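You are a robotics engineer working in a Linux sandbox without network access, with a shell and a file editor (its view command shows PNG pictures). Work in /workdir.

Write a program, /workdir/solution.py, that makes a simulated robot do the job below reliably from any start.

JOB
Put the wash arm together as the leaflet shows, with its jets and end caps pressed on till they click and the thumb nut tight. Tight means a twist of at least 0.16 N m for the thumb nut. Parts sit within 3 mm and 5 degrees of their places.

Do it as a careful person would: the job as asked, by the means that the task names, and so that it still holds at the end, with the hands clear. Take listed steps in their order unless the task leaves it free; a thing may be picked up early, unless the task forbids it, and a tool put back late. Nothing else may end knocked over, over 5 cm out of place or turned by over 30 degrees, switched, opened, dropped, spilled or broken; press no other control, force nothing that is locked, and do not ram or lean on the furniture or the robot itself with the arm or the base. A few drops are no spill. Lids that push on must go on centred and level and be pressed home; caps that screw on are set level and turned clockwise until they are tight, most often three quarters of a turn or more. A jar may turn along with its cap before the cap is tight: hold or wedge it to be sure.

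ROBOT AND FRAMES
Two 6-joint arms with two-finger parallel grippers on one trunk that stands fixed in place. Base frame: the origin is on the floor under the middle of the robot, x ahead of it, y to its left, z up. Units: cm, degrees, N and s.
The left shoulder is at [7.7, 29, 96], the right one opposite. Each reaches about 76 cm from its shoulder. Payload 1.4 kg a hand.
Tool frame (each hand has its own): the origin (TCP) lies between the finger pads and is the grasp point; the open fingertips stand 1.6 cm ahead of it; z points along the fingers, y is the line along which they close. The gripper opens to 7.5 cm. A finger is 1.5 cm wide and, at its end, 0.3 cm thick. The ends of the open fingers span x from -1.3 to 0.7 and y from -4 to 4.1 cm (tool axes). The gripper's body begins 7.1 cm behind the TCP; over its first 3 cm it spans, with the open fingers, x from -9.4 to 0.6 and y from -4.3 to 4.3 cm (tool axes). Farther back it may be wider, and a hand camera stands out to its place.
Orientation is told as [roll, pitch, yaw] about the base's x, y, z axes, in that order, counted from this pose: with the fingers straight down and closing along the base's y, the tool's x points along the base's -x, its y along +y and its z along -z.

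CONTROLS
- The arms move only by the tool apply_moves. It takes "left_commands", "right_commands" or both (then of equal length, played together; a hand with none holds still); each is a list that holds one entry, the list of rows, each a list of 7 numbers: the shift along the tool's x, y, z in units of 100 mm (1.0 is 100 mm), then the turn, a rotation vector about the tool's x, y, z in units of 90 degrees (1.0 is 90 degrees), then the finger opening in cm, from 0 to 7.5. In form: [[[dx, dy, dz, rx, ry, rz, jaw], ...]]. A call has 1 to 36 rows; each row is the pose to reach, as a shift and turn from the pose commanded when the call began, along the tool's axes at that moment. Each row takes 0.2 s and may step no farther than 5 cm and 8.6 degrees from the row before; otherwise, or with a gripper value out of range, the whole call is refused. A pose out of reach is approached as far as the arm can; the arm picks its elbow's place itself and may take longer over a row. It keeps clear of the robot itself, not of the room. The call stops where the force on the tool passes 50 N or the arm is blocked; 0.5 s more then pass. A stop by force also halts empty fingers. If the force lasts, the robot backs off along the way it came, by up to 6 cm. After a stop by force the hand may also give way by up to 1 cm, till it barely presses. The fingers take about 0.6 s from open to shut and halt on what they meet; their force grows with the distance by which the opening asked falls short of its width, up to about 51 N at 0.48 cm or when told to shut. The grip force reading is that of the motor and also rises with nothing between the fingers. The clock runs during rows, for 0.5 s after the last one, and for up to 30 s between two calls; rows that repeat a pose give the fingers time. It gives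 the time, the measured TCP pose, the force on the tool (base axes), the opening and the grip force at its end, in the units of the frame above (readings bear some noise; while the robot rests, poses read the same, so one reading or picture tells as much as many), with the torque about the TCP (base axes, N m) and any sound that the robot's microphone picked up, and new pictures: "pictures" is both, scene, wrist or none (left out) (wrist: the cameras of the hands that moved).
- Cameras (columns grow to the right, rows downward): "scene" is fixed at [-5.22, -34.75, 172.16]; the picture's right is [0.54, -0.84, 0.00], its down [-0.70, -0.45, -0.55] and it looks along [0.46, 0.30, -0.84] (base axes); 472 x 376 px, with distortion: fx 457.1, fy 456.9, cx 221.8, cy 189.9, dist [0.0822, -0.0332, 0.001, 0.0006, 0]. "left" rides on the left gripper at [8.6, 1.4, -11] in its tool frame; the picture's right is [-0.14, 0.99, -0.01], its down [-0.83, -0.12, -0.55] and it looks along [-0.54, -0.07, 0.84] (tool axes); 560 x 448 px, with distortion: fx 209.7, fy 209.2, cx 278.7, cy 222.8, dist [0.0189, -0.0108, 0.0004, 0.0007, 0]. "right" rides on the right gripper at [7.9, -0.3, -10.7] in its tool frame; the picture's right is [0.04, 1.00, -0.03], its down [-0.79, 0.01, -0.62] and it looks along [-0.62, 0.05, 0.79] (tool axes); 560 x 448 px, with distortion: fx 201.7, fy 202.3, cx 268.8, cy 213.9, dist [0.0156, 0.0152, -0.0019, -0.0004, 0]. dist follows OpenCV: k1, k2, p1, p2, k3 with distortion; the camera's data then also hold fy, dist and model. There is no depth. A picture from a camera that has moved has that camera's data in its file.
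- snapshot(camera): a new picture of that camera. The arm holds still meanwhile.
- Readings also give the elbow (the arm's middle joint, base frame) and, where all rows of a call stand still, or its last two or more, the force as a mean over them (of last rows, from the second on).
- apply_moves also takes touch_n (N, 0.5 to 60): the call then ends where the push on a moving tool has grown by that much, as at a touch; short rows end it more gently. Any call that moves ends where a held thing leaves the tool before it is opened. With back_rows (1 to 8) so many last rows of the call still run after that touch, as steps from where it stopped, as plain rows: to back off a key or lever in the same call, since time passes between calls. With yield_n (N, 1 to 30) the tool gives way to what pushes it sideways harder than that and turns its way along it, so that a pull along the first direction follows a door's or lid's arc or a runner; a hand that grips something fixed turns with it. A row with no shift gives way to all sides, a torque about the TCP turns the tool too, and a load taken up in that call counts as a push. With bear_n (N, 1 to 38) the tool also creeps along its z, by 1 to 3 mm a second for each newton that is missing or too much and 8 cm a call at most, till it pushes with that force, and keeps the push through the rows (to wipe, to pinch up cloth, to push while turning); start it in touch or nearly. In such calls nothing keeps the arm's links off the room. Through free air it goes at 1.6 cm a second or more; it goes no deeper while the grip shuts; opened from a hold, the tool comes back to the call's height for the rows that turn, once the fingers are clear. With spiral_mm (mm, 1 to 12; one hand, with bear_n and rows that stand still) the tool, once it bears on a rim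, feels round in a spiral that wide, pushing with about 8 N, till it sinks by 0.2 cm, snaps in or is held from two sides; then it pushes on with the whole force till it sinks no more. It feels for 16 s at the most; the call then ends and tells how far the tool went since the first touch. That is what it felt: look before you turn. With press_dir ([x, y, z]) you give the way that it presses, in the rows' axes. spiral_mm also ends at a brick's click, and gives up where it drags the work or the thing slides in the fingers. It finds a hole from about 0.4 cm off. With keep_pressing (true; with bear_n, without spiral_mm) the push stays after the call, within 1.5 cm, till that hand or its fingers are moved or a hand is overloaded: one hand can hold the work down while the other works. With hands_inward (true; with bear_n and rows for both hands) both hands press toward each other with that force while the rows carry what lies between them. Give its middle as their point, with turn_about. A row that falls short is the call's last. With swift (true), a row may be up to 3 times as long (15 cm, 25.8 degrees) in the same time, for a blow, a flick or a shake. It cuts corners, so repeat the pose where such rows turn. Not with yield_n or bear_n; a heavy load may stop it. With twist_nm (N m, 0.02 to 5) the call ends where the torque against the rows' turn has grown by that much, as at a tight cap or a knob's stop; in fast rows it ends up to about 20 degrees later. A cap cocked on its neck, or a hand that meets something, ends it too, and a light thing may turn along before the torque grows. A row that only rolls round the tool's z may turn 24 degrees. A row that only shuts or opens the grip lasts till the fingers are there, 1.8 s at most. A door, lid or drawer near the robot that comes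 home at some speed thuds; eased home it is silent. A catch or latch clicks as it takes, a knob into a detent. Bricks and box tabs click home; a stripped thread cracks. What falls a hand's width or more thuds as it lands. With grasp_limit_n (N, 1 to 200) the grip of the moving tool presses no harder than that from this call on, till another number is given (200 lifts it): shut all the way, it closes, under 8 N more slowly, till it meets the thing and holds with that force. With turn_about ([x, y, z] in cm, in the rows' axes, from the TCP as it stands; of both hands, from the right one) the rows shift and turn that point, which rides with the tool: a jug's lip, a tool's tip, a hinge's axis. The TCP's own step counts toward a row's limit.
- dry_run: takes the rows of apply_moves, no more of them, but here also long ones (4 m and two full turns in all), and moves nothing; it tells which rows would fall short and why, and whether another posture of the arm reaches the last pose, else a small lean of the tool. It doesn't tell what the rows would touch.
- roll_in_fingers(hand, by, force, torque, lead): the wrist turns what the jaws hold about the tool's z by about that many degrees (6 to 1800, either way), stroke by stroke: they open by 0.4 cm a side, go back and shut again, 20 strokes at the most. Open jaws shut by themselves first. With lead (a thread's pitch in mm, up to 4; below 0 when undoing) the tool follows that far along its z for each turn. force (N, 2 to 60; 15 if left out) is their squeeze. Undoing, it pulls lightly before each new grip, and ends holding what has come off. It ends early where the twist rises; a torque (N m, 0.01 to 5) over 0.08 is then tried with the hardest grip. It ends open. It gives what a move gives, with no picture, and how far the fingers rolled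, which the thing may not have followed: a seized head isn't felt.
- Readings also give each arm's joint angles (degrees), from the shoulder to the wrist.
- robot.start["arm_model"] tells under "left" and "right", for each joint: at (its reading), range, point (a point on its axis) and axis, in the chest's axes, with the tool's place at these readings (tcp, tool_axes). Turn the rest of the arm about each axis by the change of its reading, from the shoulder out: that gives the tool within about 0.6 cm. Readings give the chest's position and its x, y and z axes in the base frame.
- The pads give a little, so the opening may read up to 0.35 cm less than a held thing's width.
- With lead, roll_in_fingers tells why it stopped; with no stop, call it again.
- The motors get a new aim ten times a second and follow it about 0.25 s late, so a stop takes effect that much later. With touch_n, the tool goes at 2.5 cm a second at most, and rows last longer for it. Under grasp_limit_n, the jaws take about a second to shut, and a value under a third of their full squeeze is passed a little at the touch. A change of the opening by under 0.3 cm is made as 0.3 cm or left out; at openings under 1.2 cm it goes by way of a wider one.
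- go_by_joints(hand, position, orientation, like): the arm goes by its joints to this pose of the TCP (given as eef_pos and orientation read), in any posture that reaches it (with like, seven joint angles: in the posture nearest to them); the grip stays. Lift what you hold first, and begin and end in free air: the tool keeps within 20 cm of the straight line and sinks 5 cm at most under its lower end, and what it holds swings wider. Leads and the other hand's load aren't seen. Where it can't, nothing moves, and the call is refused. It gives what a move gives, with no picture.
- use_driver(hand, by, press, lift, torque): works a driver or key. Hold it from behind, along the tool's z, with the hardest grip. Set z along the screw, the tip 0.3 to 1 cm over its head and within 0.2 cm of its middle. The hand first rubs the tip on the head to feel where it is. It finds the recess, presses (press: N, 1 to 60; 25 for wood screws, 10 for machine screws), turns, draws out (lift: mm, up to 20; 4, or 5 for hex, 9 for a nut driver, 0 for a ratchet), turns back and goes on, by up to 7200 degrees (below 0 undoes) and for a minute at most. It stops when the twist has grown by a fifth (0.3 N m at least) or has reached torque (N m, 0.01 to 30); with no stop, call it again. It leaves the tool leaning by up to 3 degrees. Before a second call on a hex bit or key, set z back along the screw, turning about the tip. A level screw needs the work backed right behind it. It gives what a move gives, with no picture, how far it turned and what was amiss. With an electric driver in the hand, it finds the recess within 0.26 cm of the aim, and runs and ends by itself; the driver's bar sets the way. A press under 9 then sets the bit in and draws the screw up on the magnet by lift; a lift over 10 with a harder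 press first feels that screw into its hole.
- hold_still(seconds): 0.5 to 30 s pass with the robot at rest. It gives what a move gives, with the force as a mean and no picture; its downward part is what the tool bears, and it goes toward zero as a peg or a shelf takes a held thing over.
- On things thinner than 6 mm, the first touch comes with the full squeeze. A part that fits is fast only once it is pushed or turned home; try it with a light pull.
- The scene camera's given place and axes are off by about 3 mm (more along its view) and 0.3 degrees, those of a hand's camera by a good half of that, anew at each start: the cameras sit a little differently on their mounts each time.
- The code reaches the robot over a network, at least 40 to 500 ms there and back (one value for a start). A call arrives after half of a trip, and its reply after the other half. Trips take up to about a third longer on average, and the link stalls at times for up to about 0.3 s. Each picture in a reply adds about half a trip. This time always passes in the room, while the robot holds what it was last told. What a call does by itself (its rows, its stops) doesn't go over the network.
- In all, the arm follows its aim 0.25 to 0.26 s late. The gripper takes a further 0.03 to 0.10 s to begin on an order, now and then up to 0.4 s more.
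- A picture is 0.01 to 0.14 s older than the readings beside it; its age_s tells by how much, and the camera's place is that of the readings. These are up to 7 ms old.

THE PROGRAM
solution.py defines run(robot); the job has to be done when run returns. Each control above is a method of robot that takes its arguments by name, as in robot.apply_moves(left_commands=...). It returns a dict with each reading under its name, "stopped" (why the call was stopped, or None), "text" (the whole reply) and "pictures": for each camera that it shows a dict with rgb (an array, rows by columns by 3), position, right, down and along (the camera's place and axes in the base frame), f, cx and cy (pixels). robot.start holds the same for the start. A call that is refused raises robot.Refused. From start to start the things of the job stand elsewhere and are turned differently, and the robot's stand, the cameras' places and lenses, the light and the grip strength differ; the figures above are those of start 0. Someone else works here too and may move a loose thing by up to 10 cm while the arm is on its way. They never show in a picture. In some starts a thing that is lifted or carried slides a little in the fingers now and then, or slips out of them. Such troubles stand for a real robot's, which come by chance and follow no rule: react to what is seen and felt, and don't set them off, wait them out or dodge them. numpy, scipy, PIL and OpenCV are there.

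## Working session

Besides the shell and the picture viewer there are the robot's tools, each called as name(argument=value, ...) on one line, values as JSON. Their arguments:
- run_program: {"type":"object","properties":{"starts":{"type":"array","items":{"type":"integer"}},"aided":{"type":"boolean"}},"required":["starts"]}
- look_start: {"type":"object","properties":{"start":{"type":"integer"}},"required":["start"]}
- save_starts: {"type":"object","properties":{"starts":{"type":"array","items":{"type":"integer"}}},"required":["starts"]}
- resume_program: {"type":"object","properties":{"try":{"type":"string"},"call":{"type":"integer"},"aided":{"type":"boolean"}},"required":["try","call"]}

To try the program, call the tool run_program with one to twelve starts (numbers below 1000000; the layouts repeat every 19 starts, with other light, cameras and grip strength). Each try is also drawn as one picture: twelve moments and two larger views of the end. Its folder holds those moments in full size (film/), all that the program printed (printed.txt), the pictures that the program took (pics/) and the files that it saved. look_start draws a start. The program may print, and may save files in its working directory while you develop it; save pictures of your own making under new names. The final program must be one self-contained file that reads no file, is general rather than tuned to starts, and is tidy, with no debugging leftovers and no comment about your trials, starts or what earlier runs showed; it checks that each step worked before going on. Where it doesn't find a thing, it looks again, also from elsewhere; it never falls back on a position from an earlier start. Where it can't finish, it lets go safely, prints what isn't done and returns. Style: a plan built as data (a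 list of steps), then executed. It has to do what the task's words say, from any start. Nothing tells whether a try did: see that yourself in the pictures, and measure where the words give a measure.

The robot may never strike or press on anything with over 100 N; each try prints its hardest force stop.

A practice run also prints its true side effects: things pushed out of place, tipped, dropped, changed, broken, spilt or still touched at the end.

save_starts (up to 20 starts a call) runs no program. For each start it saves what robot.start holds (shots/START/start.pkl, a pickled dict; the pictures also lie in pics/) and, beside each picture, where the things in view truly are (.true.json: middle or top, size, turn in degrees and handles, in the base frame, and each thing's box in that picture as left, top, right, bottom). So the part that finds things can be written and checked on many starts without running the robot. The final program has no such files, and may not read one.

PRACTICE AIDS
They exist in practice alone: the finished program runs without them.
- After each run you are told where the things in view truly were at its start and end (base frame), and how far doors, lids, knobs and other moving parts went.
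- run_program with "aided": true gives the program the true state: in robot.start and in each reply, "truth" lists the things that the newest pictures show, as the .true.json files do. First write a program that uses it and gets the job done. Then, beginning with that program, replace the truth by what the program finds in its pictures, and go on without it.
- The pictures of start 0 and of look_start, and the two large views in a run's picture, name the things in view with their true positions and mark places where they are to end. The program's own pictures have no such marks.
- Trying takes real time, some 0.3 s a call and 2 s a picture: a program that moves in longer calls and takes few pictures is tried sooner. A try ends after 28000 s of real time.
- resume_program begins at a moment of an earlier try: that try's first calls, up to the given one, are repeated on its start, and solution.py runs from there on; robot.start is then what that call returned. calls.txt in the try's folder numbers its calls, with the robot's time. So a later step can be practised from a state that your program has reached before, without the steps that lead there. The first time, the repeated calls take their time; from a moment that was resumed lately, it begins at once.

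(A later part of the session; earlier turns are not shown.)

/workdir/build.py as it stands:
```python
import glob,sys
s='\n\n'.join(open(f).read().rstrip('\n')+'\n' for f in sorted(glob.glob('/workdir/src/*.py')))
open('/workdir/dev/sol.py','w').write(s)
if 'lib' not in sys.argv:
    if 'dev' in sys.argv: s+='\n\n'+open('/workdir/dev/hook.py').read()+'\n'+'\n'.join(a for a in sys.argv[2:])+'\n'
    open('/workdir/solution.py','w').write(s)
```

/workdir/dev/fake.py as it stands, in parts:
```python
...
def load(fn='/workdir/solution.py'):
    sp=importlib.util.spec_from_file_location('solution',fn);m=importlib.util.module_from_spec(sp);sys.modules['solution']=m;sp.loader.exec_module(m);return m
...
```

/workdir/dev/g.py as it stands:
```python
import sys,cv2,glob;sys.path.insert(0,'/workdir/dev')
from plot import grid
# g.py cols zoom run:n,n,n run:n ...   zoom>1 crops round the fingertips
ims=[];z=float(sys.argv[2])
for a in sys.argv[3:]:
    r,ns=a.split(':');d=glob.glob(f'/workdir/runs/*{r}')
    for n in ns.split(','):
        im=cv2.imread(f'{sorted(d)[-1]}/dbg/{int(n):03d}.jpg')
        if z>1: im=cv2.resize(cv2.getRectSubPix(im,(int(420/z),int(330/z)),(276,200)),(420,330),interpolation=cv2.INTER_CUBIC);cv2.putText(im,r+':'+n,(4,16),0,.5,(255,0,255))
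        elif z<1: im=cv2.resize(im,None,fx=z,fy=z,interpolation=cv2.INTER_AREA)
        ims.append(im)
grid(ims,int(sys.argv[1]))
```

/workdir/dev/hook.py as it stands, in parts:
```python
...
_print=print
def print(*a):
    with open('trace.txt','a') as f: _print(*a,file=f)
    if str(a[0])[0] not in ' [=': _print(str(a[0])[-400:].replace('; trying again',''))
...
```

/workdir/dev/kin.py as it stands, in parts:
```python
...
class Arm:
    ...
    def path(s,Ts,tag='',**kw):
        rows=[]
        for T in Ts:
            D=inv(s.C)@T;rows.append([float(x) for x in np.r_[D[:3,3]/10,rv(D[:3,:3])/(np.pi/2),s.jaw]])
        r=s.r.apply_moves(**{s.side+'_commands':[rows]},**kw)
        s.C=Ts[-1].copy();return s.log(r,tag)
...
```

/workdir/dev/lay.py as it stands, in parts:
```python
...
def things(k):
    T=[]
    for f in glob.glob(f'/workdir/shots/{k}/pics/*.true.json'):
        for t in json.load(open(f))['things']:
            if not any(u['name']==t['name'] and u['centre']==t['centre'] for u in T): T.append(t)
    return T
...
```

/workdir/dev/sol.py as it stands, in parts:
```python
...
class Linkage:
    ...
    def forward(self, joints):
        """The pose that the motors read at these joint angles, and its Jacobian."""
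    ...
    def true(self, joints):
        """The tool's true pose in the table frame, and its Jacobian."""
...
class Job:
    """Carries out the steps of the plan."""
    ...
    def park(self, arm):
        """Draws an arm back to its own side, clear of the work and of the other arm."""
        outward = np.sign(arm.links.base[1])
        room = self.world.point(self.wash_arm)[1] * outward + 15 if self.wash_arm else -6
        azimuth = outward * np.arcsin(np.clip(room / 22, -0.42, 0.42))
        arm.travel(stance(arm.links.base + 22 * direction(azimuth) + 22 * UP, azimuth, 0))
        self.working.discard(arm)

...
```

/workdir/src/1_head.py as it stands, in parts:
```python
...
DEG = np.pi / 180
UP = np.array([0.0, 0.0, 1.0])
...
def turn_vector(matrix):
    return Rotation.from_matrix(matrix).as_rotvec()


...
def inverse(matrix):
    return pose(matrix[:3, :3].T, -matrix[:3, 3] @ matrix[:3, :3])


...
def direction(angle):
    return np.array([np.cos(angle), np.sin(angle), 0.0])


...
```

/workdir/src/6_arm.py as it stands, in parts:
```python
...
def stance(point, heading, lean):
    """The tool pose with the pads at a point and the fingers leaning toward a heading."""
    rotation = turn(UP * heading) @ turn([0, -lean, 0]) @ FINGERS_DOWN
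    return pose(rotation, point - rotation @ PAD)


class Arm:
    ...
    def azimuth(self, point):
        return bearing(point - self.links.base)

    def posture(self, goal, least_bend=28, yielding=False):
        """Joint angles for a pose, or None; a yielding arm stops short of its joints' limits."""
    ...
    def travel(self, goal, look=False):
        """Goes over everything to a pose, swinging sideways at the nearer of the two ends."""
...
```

```bash
cd /workdir && cat dev/lay.py; cat runs/018_start1/printed.txt; python3 - <<'E'
import json,numpy as np,glob,pickle
for s in range(19):
    f=glob.glob(f'/workdir/shots/{s}/pics/*scene*.true.json') or glob.glob(f'/workdir/shots/{s}/*scene*.true.json')
    T=json.load(open(f[0]));T=T if isinstance(T,list) else T.get('things',T)
    w=[t for t in T if t['name']=='wash arm']
    if not w: print(s,'none');continue
    w=w[0];c=np.array(w['centre'][:2]);a=np.radians(w['yaw']%180);u=np.array([np.cos(a),np.sin(a)]);L=w['size'][0]/35*15.6
    lb,rb=np.array([6,30]),np.array([6,-30])
    e=c-u*L;e2=c+u*L
    print(s,c,round(w['yaw']%180),'L->hub %.0f R->hub %.0f R->rcap %.0f L->lcap %.0f'%tuple(np.linalg.norm(v) for v in (c-lb,c-rb,e-rb,e2-lb)))
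st=pickle.load(open('/workdir/shots/0/start.pkl','rb'));print(st['arm_model']['right'])
st,L=pickle.load(open('/workdir/runs/018_start1/log.pkl','rb'))
for n,k,r in L[::-1]:
    t=[t for t in r.get('truth',[]) if t['name'] in('thumb nut','wash arm')]
    if r['pictures'] and t: print(t);print(r['text']);break
E
```

```text
import json,glob,numpy as np,sys
def things(k):
    T=[]
    for f in glob.glob(f'/workdir/shots/{k}/pics/*.true.json'):
        for t in json.load(open(f))['things']:
            if not any(u['name']==t['name'] and u['centre']==t['centre'] for u in T): T.append(t)
    return T
if __name__=='__main__':
  for k in eval(sys.argv[1]):
    T=things(k);w=[t for t in T if t['name']=='wash arm'][0];c=np.array(w['centre'][:2]);a=np.radians(w['yaw']);u=np.array([np.cos(a),np.sin(a)]);u*=np.sign(u[1]);s=w['size'][0]/35
    r=lambda p,y:round(float(np.hypot(p[0]-6,p[1]-y)))
    print(k,k%19,c,round(w['yaw']%180),'s%.2f'%s,'L',[r(c+u*x*s,30) for x in(-15.6,0,15.6)],'R',[r(c+u*x*s,-30) for x in(-15.6,0,15.6)],' '.join(t['name'].split()[-1][:4]+('L%d'%r(t['centre'],30) if t['centre'][1]>c[1] else 'R%d/%d'%(r(t['centre'],-30),r(t['centre'],30))) for t in T if t['name'] in('bearing sleeve','thrust ring','thumb nut','rinse arm','end cap')),'jets',sorted(r(t['centre'],-30) for t in T if t['name'].endswith(' jet'))[::7])
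wide jet: the wide jet isn't where it was
END calls 579 pics 218 t 1437 real 1992 cpu 62
0 [54.6  6.7] 82 L->hub 54 R->hub 61 R->rcap 51 L->lcap 51
1 [47.3 18.6] 106 L->hub 43 R->hub 64 R->rcap 57 L->lcap 37
2 [50.8  5.1] 124 L->hub 51 R->hub 57 R->rcap 58 L->lcap 38
3 [47.  23.6] 90 L->hub 41 R->hub 67 R->rcap 57 L->lcap 42
4 [48.5 20.9] 81 L->hub 43 R->hub 66 R->rcap 53 L->lcap 46
5 [50.3 18. ] 117 L->hub 46 R->hub 65 R->rcap 62 L->lcap 37
6 [46.3 27.8] 123 L->hub 40 R->hub 70 R->rcap 66 L->lcap 34
7 [46.5 -2.1] 73 L->hub 52 R->hub 49 R->rcap 38 L->lcap 48
8 [56.5  6.1] 71 L->hub 56 R->hub 62 R->rcap 50 L->lcap 56
9 [50.5 23.5] 95 L->hub 45 R->hub 70 R->rcap 60 L->lcap 44
10 [49.6 18.3] 95 L->hub 45 R->hub 65 R->rcap 55 L->lcap 42
11 [45.5  5.1] 72 L->hub 47 R->hub 53 R->rcap 40 L->lcap 45
12 [46.9 10.6] 71 L->hub 45 R->hub 58 R->rcap 43 L->lcap 46
13 [54.1  6.2] 64 L->hub 54 R->hub 60 R->rcap 47 L->lcap 56
14 [50.5 -0.6] 102 L->hub 54 R->hub 53 R->rcap 50 L->lcap 44
15 [48.5  0.5] 48 L->hub 52 R->hub 52 R->rcap 36 L->lcap 56
16 [45.3 16.8] 95 L->hub 41 R->hub 61 R->rcap 51 L->lcap 38
17 [41.2 15.6] 80 L->hub 38 R->hub 58 R->rcap 45 L->lcap 38
18 [47.2  3.8] 105 L->hub 49 R->hub 53 R->rcap 49 L->lcap 39
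{'at': [-36.13, 5.72, 0.0, 87.54, 86.12, 90.87, -35.84], 'range': [[-148.0, 173.0], [-88.0, 118.0], [0.0, 0.0], [2.0, 175.0], [-88.0, 88.0], [2.0, 178.0], [-118.0, 118.0]], 'point': [[6.0, -30.0, -4.09], [7.62, -31.18, 0.0], [7.62, -31.18, 0.0], [9.74, -32.73, 26.27], [29.77, -47.35, 30.87], [33.03, -49.73, 23.51], [29.84, -47.47, 19.94]], 'axis': [[0.0, 0.0, 1.0], [0.5896, 0.8077, 0.0], [0.0, 0.0, 0.0], [0.5896, 0.8077, 0.0], [0.5896, 0.8077, 0.0], [-0.8076, 0.5896, -0.0108], [-0.0002, -0.0187, -0.9998]], 'slides': [False, False, False, False, False, False, False], 'tcp': [25.43, -47.69, 6.84], 'tool_axes': [[-1.0, 0.0052, 0.0001], [0.0052, 0.9998, -0.0187], [-0.0002, -0.0187, -0.9998]]}
[{'name': 'wash arm', 'centre': [47.1, 19.4, 77.6], 'size': [32.7, 5.2, 8.0], 'yaw': -145.0, 'tilt': 0, 'foot_top_z': [73.5, 81.6]}, {'name': 'thumb nut', 'centre': [47.1, 19.4, 81.0], 'size': [2.8, 2.8, 1.5], 'yaw': 68.0, 'tilt': 0, 'foot_top_z': [80.3, 81.8]}]
t: 1429.3
left_eef_pos: [47.02, 18.95, 85.7]
left_orientation: [0.9, -11.3, -101.1]
left_force: [-0.9, -0.2, -0.8]
left_moment: [0.01, 0.01, -0.03]
left_width: 5.62
left_gripper_force: 0.0
left_joint angles: [16.5, 36.7, 0.0, 82.9, 58.4, 78.8, -84.3]
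left_elbow: [23.0, 24.89, 117.21]
right_eef_pos: [27.58, -25.75, 96.42]
right_orientation: [4.2, 0.7, 5.8]
right_force: [-0.1, -0.5, 1.3]
right_moment: [0.02, 0.02, 0.01]
right_width: 5.09
right_gripper_force: 0.0
right_joint angles: [7.6, -1.2, 0.0, 109.6, 72.1, 85.8, 1.8]
right_elbow: [7.41, -29.81, 122.41]
left joints allow a turn about the tool's z of: [30.0, -210.0]
chest position: [-0.02, -0.01, 96.0]
chest axes: [[1.0, 0.0, 0.0], [0.0, 1.0, 0.0], [0.0, 0.0, 1.0]]
```

```bash
cd /workdir && python3 dev/lay.py "range(19)" | cut -d']' -f4- ; python3 - <<'E'
import pickle,sys,numpy as np
sys.path.insert(0,'dev');from lay import things
for s in range(19):
    st=pickle.load(open(f'/workdir/shots/{s}/start.pkl','rb'));w=[t for t in things(s) if t['name']=='wash arm'][0]
    print(s,w['centre'][:2],st['right_eef_pos'],st['left_eef_pos'],'wall',round(w['centre'][1]-65,1))
for s in (1,2,3,8,11):
    st,L=pickle.load(open(f'/workdir/runs/018_start{s}/log.pkl','rb'));o=[]
    for i,(n,k,r) in enumerate(L):
        T={t['name']:t for t in r.get('truth',[])} if r['pictures'] else {}
        if 'rinse arm' in T and 'wash arm' in T and T['rinse arm']['centre'][2]>77.5:
            a=(T['rinse arm']['yaw']-T['wash arm']['yaw']+90)%180-90
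            if not o or o[-1][1]!=a: o.append((i,a))
    print(s,o[-12:])
E
```

```text
 sleeL41 armL55 ringL51 capR44/64 capR55/77 nutL57 jets [39, 54]
 sleeL27 armL41 ringR58/65 capR47/56 capL35 nutL44 jets [37, 54]
 sleeL54 armL55 ringR48/74 capR39/59 capL45 nutL64 jets [32, 48]
 sleeL30 armL39 ringR51/51 capL41 capR59/66 nutL47 jets [39, 58]
 sleeR46/52 armL48 ringL43 capL36 capR53/66 nutL54 jets [32, 48]
 sleeR48/61 armL41 ringR59/72 capL28 capL38 nutL45 jets [37, 55]
 sleeL30 armL44 ringR54/58 capR47/47 capL35 nutL43 jets [37, 55]
 sleeR34/66 armL42 ringL33 capL41 capR45/77 nutL51 jets [30, 46]
 sleeL41 armL53 ringL50 capR44/64 capR51/78 nutL58 jets [30, 47]
 sleeL39 armL48 ringR57/62 capR47/54 capL46 nutL55 jets [39, 60]
 sleeL41 armL45 ringR43/59 capL31 capR54/65 nutL48 jets [36, 55]
 sleeR50/74 armL37 ringL39 capR38/66 capL27 nutL44 jets [32, 52]
 sleeR45/59 armL39 ringR57/72 capL31 capL37 nutL50 jets [36, 54]
 sleeL41 armL52 ringR47/68 capR36/59 capL46 nutL53 jets [29, 46]
 sleeL45 armL42 ringR53/79 capR41/68 capL37 nutL51 jets [34, 51]
 sleeL35 armL43 ringL47 capR46/68 capR58/79 nutL53 jets [39, 58]
 sleeL26 armL37 ringR58/68 capR49/58 capL33 nutL45 jets [40, 57]
 sleeR33/50 armL43 ringR36/60 capL31 capL38 nutL45 jets [21, 38]
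 sleeR32/53 armL46 ringL41 capL32 capR41/66 nutL47 jets [22, 38]
0 [54.6, 6.7] [25.43, -47.69, 102.84] [30.49, 13.41, 100.78] wall -58.3
1 [47.3, 18.6] [31.06, -11.73, 97.3] [26.37, 46.02, 97.25] wall -46.4
2 [50.8, 5.1] [32.18, -22.85, 97.05] [27.13, 3.74, 97.13] wall -59.9
3 [47.0, 23.6] [26.6, -5.61, 97.15] [32.5, 22.51, 97.05] wall -41.4
4 [48.5, 20.9] [30.54, -38.44, 94.94] [29.13, 26.63, 95.37] wall -44.1
5 [50.3, 18.0] [27.58, -44.23, 95.29] [33.13, 21.72, 98.01] wall -47.0
6 [46.3, 27.8] [30.47, -12.44, 97.93] [24.4, 48.85, 97.76] wall -37.2
7 [46.5, -2.1] [30.56, -13.59, 100.58] [26.52, 6.26, 100.77] wall -67.1
8 [56.5, 6.1] [35.03, -18.13, 95.62] [32.21, 9.24, 95.63] wall -58.9
9 [50.5, 23.5] [29.98, -13.97, 98.22] [25.29, 47.45, 98.12] wall -41.5
10 [49.6, 18.3] [30.83, -12.5, 97.84] [24.72, 11.51, 103.02] wall -46.7
11 [45.5, 5.1] [23.71, -49.03, 97.03] [28.53, 43.1, 97.01] wall -59.9
12 [46.9, 10.6] [26.03, -46.09, 102.03] [34.63, 18.72, 96.85] wall -54.4
13 [54.1, 6.2] [28.9, -26.75, 98.53] [29.88, 40.57, 98.37] wall -58.8
14 [50.5, -0.6] [26.64, -28.96, 102.29] [30.58, 38.32, 97.17] wall -65.6
15 [48.5, 0.5] [22.77, -49.99, 100.41] [31.43, 10.05, 95.79] wall -64.5
16 [45.3, 16.8] [33.59, -20.53, 95.96] [27.06, 45.49, 99.69] wall -48.2
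17 [41.2, 15.6] [26.64, -6.48, 98.38] [35.27, 23.24, 98.3] wall -49.4
18 [47.2, 3.8] [26.71, -5.97, 97.64] [33.55, 20.83, 97.57] wall -61.2
1 [(343, 0.0), (421, 1.0), (575, 0.0)]
2 [(672, 0.0), (768, -1.0), (791, 0.0), (827, -1.0), (1073, 0.0), (1090, -1.0), (1110, 0.0), (1132, -1.0)]
3 [(383, 0.0), (395, 1.0), (397, 0.0), (417, 1.0), (447, 0.0), (451, 1.0), (505, 0.0), (524, 1.0), (641, 0.0), (679, 1.0), (827, 0.0), (843, 1.0)]
8 [(352, 0.0), (479, -1.0), (490, 0.0), (726, 1.0), (759, 2.0)]
11 [(518, 1.0), (537, 0.0), (767, 1.0), (786, 0.0), (804, 1.0), (821, 0.0), (859, 1.0), (876, 0.0), (896, 1.0), (913, 0.0), (932, 1.0), (969, 0.0)]
```

```bash
cd /workdir && python3 - <<'E'
import pickle
for s in (4,5,6):
    st,L=pickle.load(open(f'/workdir/runs/018_start{s}/log.pkl','rb'));c=0
    for i,(n,k,r) in enumerate(L):
        if 'out of reach' in r['text'] and c<2:
            c+=1;print(s,i+1,r['text'].split('\nt:')[0][:500],r['left_eef_pos'],r['left_orientation'],r['left_joint angles'],r['right_eef_pos'])
E
```

```text
4 41 t: 98.5
left_eef_pos: [35.91, -14.85, 81.5]
left_orientation: [-2.9, -23.6, -52.9]
left_force: [-2.1, 3.1, 0.7]
left_moment: [-0.09, -0.02, 0.01]
left_width: 3.08
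left_gripper_force: 0.0
left_joint angles: [55.5, 55.4, 0.0, 61.5, 39.4, 88.2, 2.4]
left_elbow: [19.42, 10.38, 111.0]
left hand out of reach, approached as far as the arm can: row 22 (row 22: the arm would meet the other arm; short by 1.1 cm and 1.0 degrees)
right_eef_pos: [27.74, -23.89, 96.37]
right_orientation: [0.7, -0.2, 15.9]
rig [35.91, -14.85, 81.5] [-2.9, -23.6, -52.9] [55.5, 55.4, 0.0, 61.5, 39.4, 88.2, 2.4] [27.74, -23.89, 96.37]
4 43 t: 101.4
left_eef_pos: [35.92, -14.74, 81.77]
left_orientation: [-2.5, -23.0, -53.6]
left_force: [-1.4, 2.4, 0.1]
left_moment: [-0.04, 0.01, 0.02]
left_width: 4.08
left_gripper_force: 0.1
left_joint angles: [55.6, 55.7, 0.0, 60.3, 41.0, 88.3, 1.8]
left_elbow: [19.51, 10.39, 110.89]
left hand out of reach, approached as far as the arm can: row 2 (row 2: the arm would meet the other arm; short by 0.6 cm and 1.0 degrees)
right_eef_pos: [27.74, -23.88, 96.37]
right_orientation: [0.7, -0.2, 15.9]
rig [35.92, -14.74, 81.77] [-2.5, -23.0, -53.6] [55.6, 55.7, 0.0, 60.3, 41.0, 88.3, 1.8] [27.74, -23.88, 96.37]
5 367 t: 916.9
left_eef_pos: [29.26, 46.17, 78.25]
left_orientation: [1.3, -24.3, 33.0]
left_force: [0.5, 0.3, -0.5]
left_moment: [-0.01, 0.02, 0.05]
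left_width: 3.87
left_gripper_force: 0.1
left_joint angles: [-34.2, 11.0, 0.0, 145.1, -0.4, 90.8, -1.1]
left_elbow: [11.79, 33.9, 121.9]
left hand out of reach, approached as far as the arm can: row 5 (row 5: the arm would meet the robot's body; short by 0.6 cm and 2.0 degrees)
right_eef_pos: [27.62, -26.27, 96.25]
right_orientation: [2.7, 1.0, 7.5]
righ [29.26, 46.17, 78.25] [1.3, -24.3, 33.0] [-34.2, 11.0, 0.0, 145.1, -0.4, 90.8, -1.1] [27.62, -26.27, 96.25]
5 369 t: 919.6
left_eef_pos: [29.3, 46.18, 78.26]
left_orientation: [1.3, -24.4, 33.0]
left_force: [1.0, 0.3, 0.6]
left_moment: [0.0, 0.01, -0.01]
left_width: 4.86
left_gripper_force: 0.1
left_joint angles: [-34.1, 11.0, 0.0, 145.1, -0.5, 90.8, -1.1]
left_elbow: [11.79, 33.9, 121.9]
left hand out of reach, approached as far as the arm can: row 1 (row 1: the arm would meet the robot's body; short by 0.4 cm and 1.0 degrees)
right_eef_pos: [27.62, -26.27, 96.25]
right_orientation: [2.7, 1.0, 7.5]
right_f [29.3, 46.18, 78.26] [1.3, -24.4, 33.0] [-34.1, 11.0, 0.0, 145.1, -0.5, 90.8, -1.1] [27.62, -26.27, 96.25]
6 82 t: 210.8
left_eef_pos: [39.19, -12.64, 82.12]
left_orientation: [0.1, -18.4, -55.4]
left_force: [-2.7, 2.0, -0.2]
left_moment: [0.02, 0.0, 0.03]
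left_width: 2.92
left_gripper_force: 0.1
left_joint angles: [52.1, 62.7, 0.0, 45.1, 53.8, 89.1, -3.1]
left_elbow: [21.59, 9.91, 108.09]
left hand out of reach, approached as far as the arm can: row 19 (row 19: the arm would meet the other arm; short by 0.4 cm and 1.0 degrees)
right_eef_pos: [26.92, -21.29, 97.19]
right_orientation: [-0.1, 5.1, 27.4]
rig [39.19, -12.64, 82.12] [0.1, -18.4, -55.4] [52.1, 62.7, 0.0, 45.1, 53.8, 89.1, -3.1] [26.92, -21.29, 97.19]
6 84 t: 213.7
left_eef_pos: [38.9, -12.4, 82.03]
left_orientation: [-0.1, -17.2, -55.8]
left_force: [-3.5, 3.6, 0.4]
left_moment: [-0.04, -0.01, -0.02]
left_width: 3.92
left_gripper_force: 0.1
left_joint angles: [52.1, 63.2, 0.0, 44.2, 55.4, 88.9, -3.5]
left_elbow: [21.69, 9.81, 107.89]
left hand out of reach, approached as far as the arm can: row 2 (row 2: the arm would meet the other arm; short by 0.4 cm and 1.0 degrees)
right_eef_pos: [26.92, -21.29, 97.19]
right_orientation: [-0.1, 5.1, 27.4]
rig [38.9, -12.4, 82.03] [-0.1, -17.2, -55.8] [52.1, 63.2, 0.0, 44.2, 55.4, 88.9, -3.5] [26.92, -21.29, 97.19]
```

```bash
cd /workdir && cat > dev/x_dry.py <<'E'
def run(robot):
    import re
    job=Job(robot);L,R=job.arms
    def dry(arm,goals):
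        rows=[]
        for g in goals:
            q=arm.posture(g)
            if q is None: return '--'
            st=inverse(arm.commanded)@arm.links.forward(q)[0];rows.append(np.r_[st[:3,3]/10,turn_vector(st[:3,:3])/(90*DEG),3].tolist())
        t=robot.dry_run(**{arm.side+'_commands':[rows]})['text'];dry.t=t
        return '%3.0f'%(q[2]/DEG)+('B' if 'body' in t else 'O' if 'other arm' in t else 'S' if 'short by' in t else ' ')
    job.park(L);R.travel(stance(R.links.base+[36,0,14],0,0))
    for aside in (0,45,80):
      for lean in (-6,2,8,14,22):
        _print(aside,lean,*[dry(R,[stance(R.links.base+[36,0,10],aside*DEG,lean*DEG),stance(R.links.base+[r,0,1.3],aside*DEG,lean*DEG)]) for r in (16,18,20,22,24,26,28,30)])
    _print(dry.t[:300])
    for az in (30,55):
      for lean in (2,14):
        _print('az',az,lean,*[dry(R,[stance(R.links.base+36*direction(az*DEG)+10*UP,az*DEG,lean*DEG),stance(R.links.base+r*direction(az*DEG)+1.3*UP,az*DEG,lean*DEG)]) for r in (16,18,20,22,24,26,28,30)])
    for z in (22,28):
      for lean in (-12,0,12): _print('park',z,lean,*[dry(R,[stance(R.links.base+[26,0,22],0,0),stance(R.links.base+[r,0,z],0,lean*DEG)]) for r in (8,10,12,14,16,18,20)])
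    hub=np.array([50,6,16.0])
    for a,lean in ((-90,22),(-110,14),(-60,37)):
        cap=hub+15*direction(a*DEG)-4*UP
        R.travel(stance(cap,R.azimuth(cap),lean*DEG))
        for l in (14,30):
            _print('hold',a,lean,l,*[dry(L,[stance(hub+[-8,14,4],L.azimuth(hub)+h*DEG,l*DEG),stance(hub,L.azimuth(hub)+h*DEG,l*DEG)])[-1]+str(h) for h in range(80,-81,-20)])
E
python3 build.py dev "$(cat dev/x_dry.py)"
```

```text
(no output)
```

run_program(starts=[0])

```text
start 0: the program ran to its end; ended at 44 s after 225 calls; force stops 0; side effects: none; picture: runs/019_start0/film.png
truly, at the start (base frame, cm): wash arm middle [54.6, 6.7, 78.5], turned -98.0 degrees; bearing sleeve middle [46.8, 35.8, 75.6], turned -77.0 degrees; rinse arm middle [60.2, 40.4, 75.6], turned 61.0 degrees; thrust ring middle [56.5, 31.3, 75.2], turned 130.0 degrees; wash jet middle [44.1, -17.5, 75.5], turned -130.0 degrees; wash jet middle [56.2, -28.6, 75.5], turned 95.0 degrees; wash jet middle [47.6, -23.1, 75.5], turned 178.0 degrees; wash jet middle [54.5, -19.9, 75.5], turned 46.0 degrees; wash jet middle [44.7, -28.7, 75.5], turned 125.0 degrees; wash jet middle [45.0, -21.4, 75.5], turned -50.0 degrees; wide jet middle [53.8, -26.3, 75.5], turned -11.0 degrees; wide jet middle [59.7, -28.5, 75.5], turned 50.0 degrees; end cap middle [48.2, -18.2, 75.4], turned -3.0 degrees; end cap middle [60.3, -24.5, 75.4], turned 65.0 degrees; thumb nut middle [63.3, 33.9, 75.5], turned -29.0 degrees; rinse arm tray middle [57.3, 37.6, 74.9], turned -100.0 degrees
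truly, at the end (base frame, cm): wash arm middle [54.6, 6.7, 78.5], turned -98.0 degrees; bearing sleeve middle [46.8, 35.8, 75.6], turned -77.0 degrees; rinse arm middle [60.2, 40.4, 75.6], turned 61.0 degrees; thrust ring middle [56.5, 31.3, 75.2], turned 130.0 degrees; wash jet middle [44.1, -17.5, 75.5], turned -130.0 degrees; wash jet middle [56.2, -28.6, 75.5], turned 95.0 degrees; wash jet middle [47.6, -23.1, 75.5], turned 178.0 degrees; wash jet middle [54.5, -19.9, 75.5], turned 46.0 degrees; wash jet middle [44.7, -28.7, 75.5], turned 125.0 degrees; wash jet middle [45.0, -21.4, 75.5], turned -50.0 degrees; wide jet middle [53.8, -26.3, 75.5], turned -11.0 degrees; wide jet middle [59.7, -28.5, 75.5], turned 50.0 degrees; end cap middle [48.2, -18.2, 75.4], turned -3.0 degrees; end cap middle [60.3, -24.5, 75.4], turned 65.0 degrees; thumb nut middle [63.3, 33.9, 75.5], turned -29.0 degrees; jet tray middle [52.2, -23.6, 74.9], turned -90.0 degrees
0 -6 145  140  135  130  125  119  113  108 
0 2 153  148  143  138  133  128  123  117 
0 8 159B 154B 149B 145  140  135  130  125 
0 14 164B 160B 156B 151B 146  142  137  132 
0 22 -- 168B 164B 159B 155B 150  145  141 
45 -6 148  144  139  134  129  124  118  113 
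45 2 155  150  145  141  136  131  125  120 
45 8 159B 155  150  145  140  136  130  125 
45 14 163B 159B 154  150  145  140  135  130 
45 22 168B 164B 160B 155  151  146  141  136 
80 -6 155B 151  146  142  137  132  127  122 
80 2 158B 154  149  145  140  135  130  125 
80 8 160B 156  151  146  142  137  132  126 
80 14 161B 157  152  147  143  138  133  128 
80 22 161B 157  152  148  143  138  134  128 
every row is in reach
az 30 2 153B 148  143  138  133  128  123  117 
az 30 14 164B 160B 156B 151B 146B 142  137  132 
az 55 2 153B 148B 143B 138B 133B 128B 123  117 
az 55 14 164B 160B 156B 151B 146B 142B 137B 132B
park 22 -12 -- -- 121  117  113  109  104 
park 22 0 130  128  125  123  119  116  112 
park 22 12 133B 132  130  129  126  124  121 
park 28 -12 -- -- -- -- -- -- --
park 28 0 -- -- -- -- -- -- --
park 28 12 -- -- -- 113  111  109  106 
hold -90 22 14 -80  60  40  20  0  -20  -40  -60 --80
hold -90 22 30 -80  60  40  20  0  -20  -40  -60 --80
hold -110 14 14 -80  60  40  20  0  -20  -40  -60 --80
hold -110 14 30 -80 O60  40  20  0  -20  -40  -60 --80
hold -60 37 14 -80  60  40  20  0  -20  -40  -60 --80
hold -60 37 30 -80  60  40  20  0  -20  -40  -60 --80
```

```bash
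cd /workdir
grep -c press_home runs/018_*/trace.txt; awk '/=== STEP 8/,/=== STEP 10/' runs/018_start2/trace.txt | grep -v "line_up\|pick\.\|hand_over\." | sed 's/ parts [0-9/]*//; s/  */ /g; s/pad\[[^]]*\]//' | cut -c1-150 | head -90
```

```text
runs/018_start1/trace.txt:0
runs/018_start11/trace.txt:0
runs/018_start2/trace.txt:0
runs/018_start3/trace.txt:0
runs/018_start4/trace.txt:0
runs/018_start5/trace.txt:0
runs/018_start6/trace.txt:0
runs/018_start8/trace.txt:0
=== STEP 8 end cap@15.6 call 249 t 572 scale 1.025
[249 572s] pick L 14 end cap[50.4 36.9 0.4]
[256 593s] click_on end cap@15.6 L 27
 #120 c257 l carry_to.travel  w2.23 wash 10/0 load 1/0 in[0.25 0. 2.01] rel[16.28 -0.1 10.74] TRUE[16.28 -0. 10.85] tilt 1
 #123 c266 l touch_down.bear  w2.23 wash 7/0 load 1/0 in[0.26 0. 2. ] rel[16.69 -0.08 2.57] TRUE[16.7 0.08 2.65] tilt 1
[266 610s] gauge L 
 #124 c267 l gauge.look  w2.23 wash 7/0 load 1/0 in[ 0.27 -0. 2. ] rel[16.69 -0.07 2.57] TRUE[16.7 0.08 2.65] tilt 1
 #127 c273 l touch_down.bear  w2.23 wash 7/0 load 1/0 in[0.34 0.02 1.89] rel[16.07 0.09 2.1 ] TRUE[16.03 0.16 2.15] tilt 1
 HEARD snap call 276
[276 628s] leave end cap@15.6 L
 #128 c280 l leave.rise  w2.95 wash 8/0
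=== STEP 9 end cap@-15.6 call 280 t 635 scale 1.025
[280 635s] pick R 26 end cap[ 42.7 -15.7 0.4]
[287 655s] click_on end cap@-15.6 R 37
 #133 c288 r carry_to.travel  w2.23 wash 5/0 load 1/0 in[ 0.32 -0.01 1.99] rel[-15.93 0.15 11.28] TRUE[-15.92 0. 11.35] tilt 1
 #136 c294 r touch_down.bear  w2.23 wash 4/0 load 1/0 in[ 0.33 -0.02 1.99] rel[-15.22 -0.05 2.56] TRUE[-15.25 -0.08 2.65] tilt 1
[294 669s] gauge R 
 #137 c295 r gauge.look  w2.23 wash 4/0 load 1/0 in[ 0.33 -0.02 1.99] rel[-15.24 -0.03 2.57] TRUE[-15.25 -0.08 2.65] tilt 1
 #140 c305 r touch_down.bear  w2.23 wash 4/0 load 1/0 in[ 0.43 -0.03 1.83] rel[-16.03 -0.24 2.67] TRUE[-15.98 -0.44 2.65] tilt 1
[305 684s] gauge R 
 #141 c306 r gauge.look  w2.23 wash 4/0 load 1/0 in[ 0.43 -0.03 1.83] rel[-16.04 -0.23 2.67] TRUE[-15.98 -0.44 2.65] tilt 1
 #146 c321 r touch_down.bear  w2.23 wash 4/0 load 1/0 in[ 0.43 -0.03 1.84] rel[-16.04 -0.24 2.66] TRUE[-15.98 -0.44 2.65] tilt 1
[321 710s] gauge R 
 #147 c322 r gauge.look  w2.23 wash 4/0 load 1/0 in[ 0.43 -0.03 1.84] rel[-16.04 -0.22 2.67] TRUE[-15.98 -0.44 2.65] tilt 1
 #150 c334 r touch_down.bear  w2.23 wash 4/0 load 1/0 in[ 0.43 -0.04 1.83] rel[-15.27 -0.17 2.65] TRUE[-15.28 -0.31 2.65] tilt 0
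[334 728s] gauge R 
 #151 c335 r gauge.look  w2.23 wash 4/0 load 1/0 in[ 0.43 -0.04 1.83] rel[-15.28 -0.14 2.66] TRUE[-15.28 -0.31 2.65] tilt 0
 #154 c343 r touch_down.bear  w2.23 wash 4/0 load 1/0 in[ 0.45 -0.03 1.81] rel[-15.97 -0.14 2.66] TRUE[-15.92 -0.36 2.65] tilt 0
[343 741s] gauge R 
 #155 c344 r gauge.look  w2.23 wash 4/0 load 1/0 in[ 0.45 -0.03 1.81] rel[-15.98 -0.13 2.67] TRUE[-15.92 -0.36 2.65] tilt 0
 #160 c364 r touch_down.bear  w2.23 wash 4/0 load 1/0 in[ 0.46 -0.03 1.8 ] rel[-16.01 -0.37 2.66] TRUE[-15.95 -0.58 2.65] tilt 0
[364 772s] gauge R 
 #161 c365 r gauge.look  w2.23 wash 4/0 load 1/0 in[ 0.45 -0.03 1.8 ] rel[-16.01 -0.36 2.67] TRUE[-15.95 -0.58 2.65] tilt 0
 #166 c388 r touch_down.bear  w2.23 wash 4/0 load 1/0 in[ 0.46 -0.05 1.79] rel[-15.35 -0.12 2.68] TRUE[-15.34 -0.39 2.65] tilt 1
[388 810s] gauge R 
 #167 c389 r gauge.look  w2.23 wash 4/0 load 1/0 in[ 0.46 -0.05 1.79] rel[-15.36 -0.11 2.69] TRUE[-15.34 -0.39 2.65] tilt 1
 #172 c403 r touch_down.bear  w2.23 wash 4/0 load 1/0 in[ 0.45 -0.03 1.8 ] rel[-16.01 -0.11 2.67] TRUE[-16. -0.3 2.65] tilt 1
[403 835s] gauge R 
 #173 c404 r gauge.look  w2.23 wash 4/0 load 1/0 in[ 0.45 -0.03 1.8 ] rel[-16.01 -0.1 2.67] TRUE[-16. -0.3 2.65] tilt 1
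end cap: the end cap doesn't find its seat; trying again
[405 837s] recover
 #174 c406 r recover.rise  w2.23 wash 5/0 load 1/0 in[ 0.45 -0.03 1.81] rel[-15.81 0.61 6.84] TRUE[-15.84 0.31 6.75] tilt 2
[406 840s] hand_over R 22 R 14
[414 859s] pick R 26 end cap[37.6 5.3 0. ]
[422 880s] click_on end cap@-15.6 R 37
 #184 c423 r carry_to.travel  w2.23 wash 5/0 load 1/0 in[ 0.59 -0.03 2.08] rel[-15.87 -0.01 11.01] TRUE[-15.81 -0.19 11.05] tilt 0
 #187 c441 r touch_down.bear  w2.23 wash 4/0 load 1/0 in[ 0.6 -0.03 2.07] rel[-15.26 -0.16 2.62] TRUE[-15.28 -0.31 2.65] tilt 0
[441 908s] gauge R 
 #188 c442 r gauge.look  w2.23 wash 4/0 load 1/0 in[ 0.6 -0.03 2.08] rel[-15.27 -0.14 2.63] TRUE[-15.28 -0.31 2.65] tilt 0
 #192 c453 r touch_down.bear  w2.23 wash 4/0 load 1/0 in[ 0.64 -0.03 2.01] rel[-15.97 -0.24 2.65] TRUE[-15.92 -0.36 2.65] tilt 1
[453 931s] gauge R 
 #193 c454 r gauge.look  w2.23 wash 4/0 load 1/0 in[ 0.65 -0.03 2.02] rel[-15.97 -0.22 2.65] TRUE[-15.92 -0.36 2.65] tilt 1
 #197 c475 r touch_down.bear  w2.23 wash 4/0 load 1/0 in[ 0.66 -0.03 1.99] rel[-15.98 -0.14 2.69] TRUE[-15.92 -0.36 2.65] tilt 1
[475 963s] gauge R 
 #198 c476 r gauge.look  w2.23 wash 4/0 load 1/0 in[ 0.66 -0.03 1.99] rel[-15.99 -0.12 2.69] TRUE[-15.92 -0.36 2.65] tilt 1
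 #202 c494 r touch_down.bear  w2.23 wash 4/0 load 1/0 in[ 0.64 -0.04 2.02] rel[-15.36 -0.24 2.66] TRUE[-15.34 -0.39 2.65] tilt 0
[494 990s] gauge R 
 #203 c495 r gauge.look  w2.23 wash 4/0 load 1/0 in[ 0.64 -0.05 2.02] rel[-15.38 -0.22 2.67] TRUE[-15.34 -0.39 2.65] tilt 0
 #205 c499 r touch_down.bear  w2.23 wash 4/0 load 1/0 in[ 0.64 -0.04 2.02] rel[-15.93 -0.1 2.66] TRUE[-15.87 -0.27 2.65] tilt 1
[499 1000s] gauge R 
 #206 c500 r gauge.look  w2.23 wash 4/0 load 1/0 in[ 0.64 -0.03 2.01] rel[-15.93 -0.09 2.67] TRUE[-15.87 -0.27 2.65] tilt 1
 #210 c513 r touch_down.bear  w2.23 wash 4/0 load 1/0 in[ 0.64 -0.03 2.02] rel[-15.96 -0.19 2.65] TRUE[-15.92 -0.36 2.65] tilt 1
[513 1024s] gauge R 
 #211 c514 r gauge.look  w2.23 wash 4/0 load 1/0 in[ 0.64 -0.03 2.02] rel[-15.97 -0.17 2.66] TRUE[-15.92 -0.36 2.65] tilt 1
 #215 c520 r touch_down.bear  w2.23 wash 4/0 load 1/0 in[ 0.61 -0.03 2.05] rel[-15.21 -0.01 2.63] TRUE[-15.25 -0.08 2.65] tilt 1
[520 1042s] gauge R 
 #216 c521 r gauge.look  w2.23 wash 4/0 load 1/0 in[ 0.61 -0.03 2.05] rel[-15.23 0.01 2.64] TRUE[-15.25 -0.08 2.65] tilt 1
 #219 c531 r touch_down.bear  w2.23 wash 4/0 load 1/0 in[ 0.65 -0.03 2. ] rel[-15.96 -0.19 2.66] TRUE[-15.92 -0.36 2.65] tilt 0
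[531 1057s] gauge R 
 #220 c532 r gauge.look  w2.23 wash 4/0 load 1/0 in[ 0.65 -0.03 2. ] rel[-15.96 -0.17 2.66] TRUE[-15.92 -0.36 2.65] tilt 0
end cap: the end cap doesn't find its seat; trying again
[533 1060s] recover
 #221 c534 r recover.rise  w2.23 wash 5/0 load 1/0 in[ 0.65 -0.03 1.99] rel[-15.98 0.86 5.75] TRUE[-15.89 0.59 5.65] tilt 2
[534 1062s] hand_over R 22 R 14
[542 1081s] forget
[542 1081s] survey
 #225 c544 l look_at.travel  w0.00 wash 8/0
 #226 c545 l look_at.travel  w0.00 wash 8/0
 #227 c546 l look_at.travel  w0.00 wash 5/2
 #228 c547 l look_at.travel  w0.00 wash 7/2
 #229 c548 l look_at.travel  w0.00 wash 8/1
 #230 c550 r look_at.travel  w0.00 wash 8/0
 #231 c551 r look_at.travel  w0.00 wash 5/0
 #232 c552 r look_at.travel  w0.00 wash 9/0
 #233 c553 r look_at.travel  w0.00 wash 5/0
 #234 c554 r look_at.travel  w0.00 wash 6/0
 #235 c555 r look_at.travel  w0.00 wash 5/0
 #236 c556 r look_at.travel  w0.00 wash 10/0
 #237 c557 r look_at.travel  w0.00 wash 10/0
 #238 c559 l look_at.travel  w0.00 wash 4/0
```

```bash
cd /workdir && python3 dev/g.py 3 2 018_start2:133,135,139,140,145,153 && awk '/=== STEP 9/,/recover/' runs/018_start2/trace.txt | grep "line_up" | sed 's/ parts [0-9/]*//; s/  */ /g; s/pad\[[^]]*\]//; s/in\[[^]]*\]//' | cut -c1-150 | head -12; awk '/=== STEP 9/,/=== STEP 10/' runs/018_start2/trace.txt | tail -12| sed 's/ parts [0-9/]*//; s/  */ /g; s/pad\[[^]]*\]//; s/in\[[^]]*\]//' 
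```

```text
 #134 c290 r line_up.hover  w2.23 wash 4/0 load 1/0  rel[-15.44 0.02 3.2 ] TRUE[-15.48 -0.05 3.25] tilt 0
 #135 c292 r line_up.look  w2.23 wash 4/1 load 1/0  rel[-15.28 -0.12 3.2 ] TRUE[-15.23 -0.22 3.25] tilt 0
 #138 c297 r line_up.hover  w2.23 wash 4/1 load 1/0  rel[-15.92 -0.12 3.32] TRUE[-15.84 -0.41 3.25] tilt 0
 #139 c303 r line_up.look  w2.23 wash 4/0 load 1/0  rel[-16.09 -0.27 3.34] TRUE[-16.03 -0.52 3.35] tilt 1
 #142 c308 r line_up.hover  w2.23 wash 4/1 load 1/0  rel[-15.93 -0.15 3.11] TRUE[-15.9 -0.5 3.05] tilt 0
 #143 c312 r line_up.hover  w2.23 wash 4/1 load 1/0  rel[-16.18 -0.17 3.4 ] TRUE[-16.12 -0.47 3.35] tilt 0
 #144 c316 r line_up.hover  w2.23 wash 4/0 load 1/0  rel[-15.91 -0.2 3.14] TRUE[-15.9 -0.5 3.15] tilt 0
 #145 c319 r line_up.look  w2.23 wash 4/0 load 1/0  rel[-16.09 -0.19 3.11] TRUE[-16.12 -0.47 3.05] tilt 1
 #148 c324 r line_up.hover  w2.23 wash 4/1 load 1/0  rel[-15.4 -0.13 3.24] TRUE[-15.34 -0.39 3.25] tilt 0
 #149 c332 r line_up.look  w2.23 wash 4/0 load 1/0  rel[-15.33 -0.16 3.09] TRUE[-15.26 -0.44 3.05] tilt 0
 #152 c337 r line_up.hover  w2.23 wash 4/1 load 1/0  rel[-15.99 -0.12 3.23] TRUE[-15.98 -0.44 3.15] tilt 0
 #153 c341 r line_up.look  w2.23 wash 4/0 load 1/0  rel[-16.01 -0.12 3.12] TRUE[-15.98 -0.44 3.05] tilt 0
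 #253 c593 r line_up.hover  w2.23 wash 4/0 load 1/0  rel[-16.03 0.05 3.09] TRUE[-15.95 -0.22 3.05] tilt 0
 #254 c609 r line_up.look  w2.23 wash 4/0 load 1/0  rel[-16.11 -0.28 3.32] TRUE[-16.03 -0.52 3.25] tilt 1
 #255 c611 r touch_down.bear  w2.23 wash 4/0 load 1/0  rel[-16.07 -0.32 2.67] TRUE[-16.03 -0.52 2.65] tilt 1
[611 1221s] gauge R 
 #256 c612 r gauge.look  w2.23 wash 4/0 load 1/0  rel[-16.08 -0.31 2.68] TRUE[-16.03 -0.52 2.65] tilt 1
 #257 c631 r line_up.hover  w2.23 wash 4/0 load 1/0  rel[-15.96 0.15 2.52] TRUE[-15.98 -0.08 2.45] tilt 1
 #258 c632 r line_up.hover  w2.23 wash 4/0 load 1/0  rel[-16.03 -0.14 3.14] TRUE[-16. -0.3 3.15] tilt 0
 #259 c634 r touch_down.bear  w2.23 wash 4/0 load 1/0  rel[-15.98 0.12 1.97] TRUE[-15.98 -0.08 1.95] tilt 1
 HEARD snap call 637
[637 1258s] leave end cap@-15.6 R
 #260 c641 r leave.rise  w2.92 wash 3/2
=== STEP 10 bearing sleeve@0.0 call 641 t 1265 scale 1.026
```

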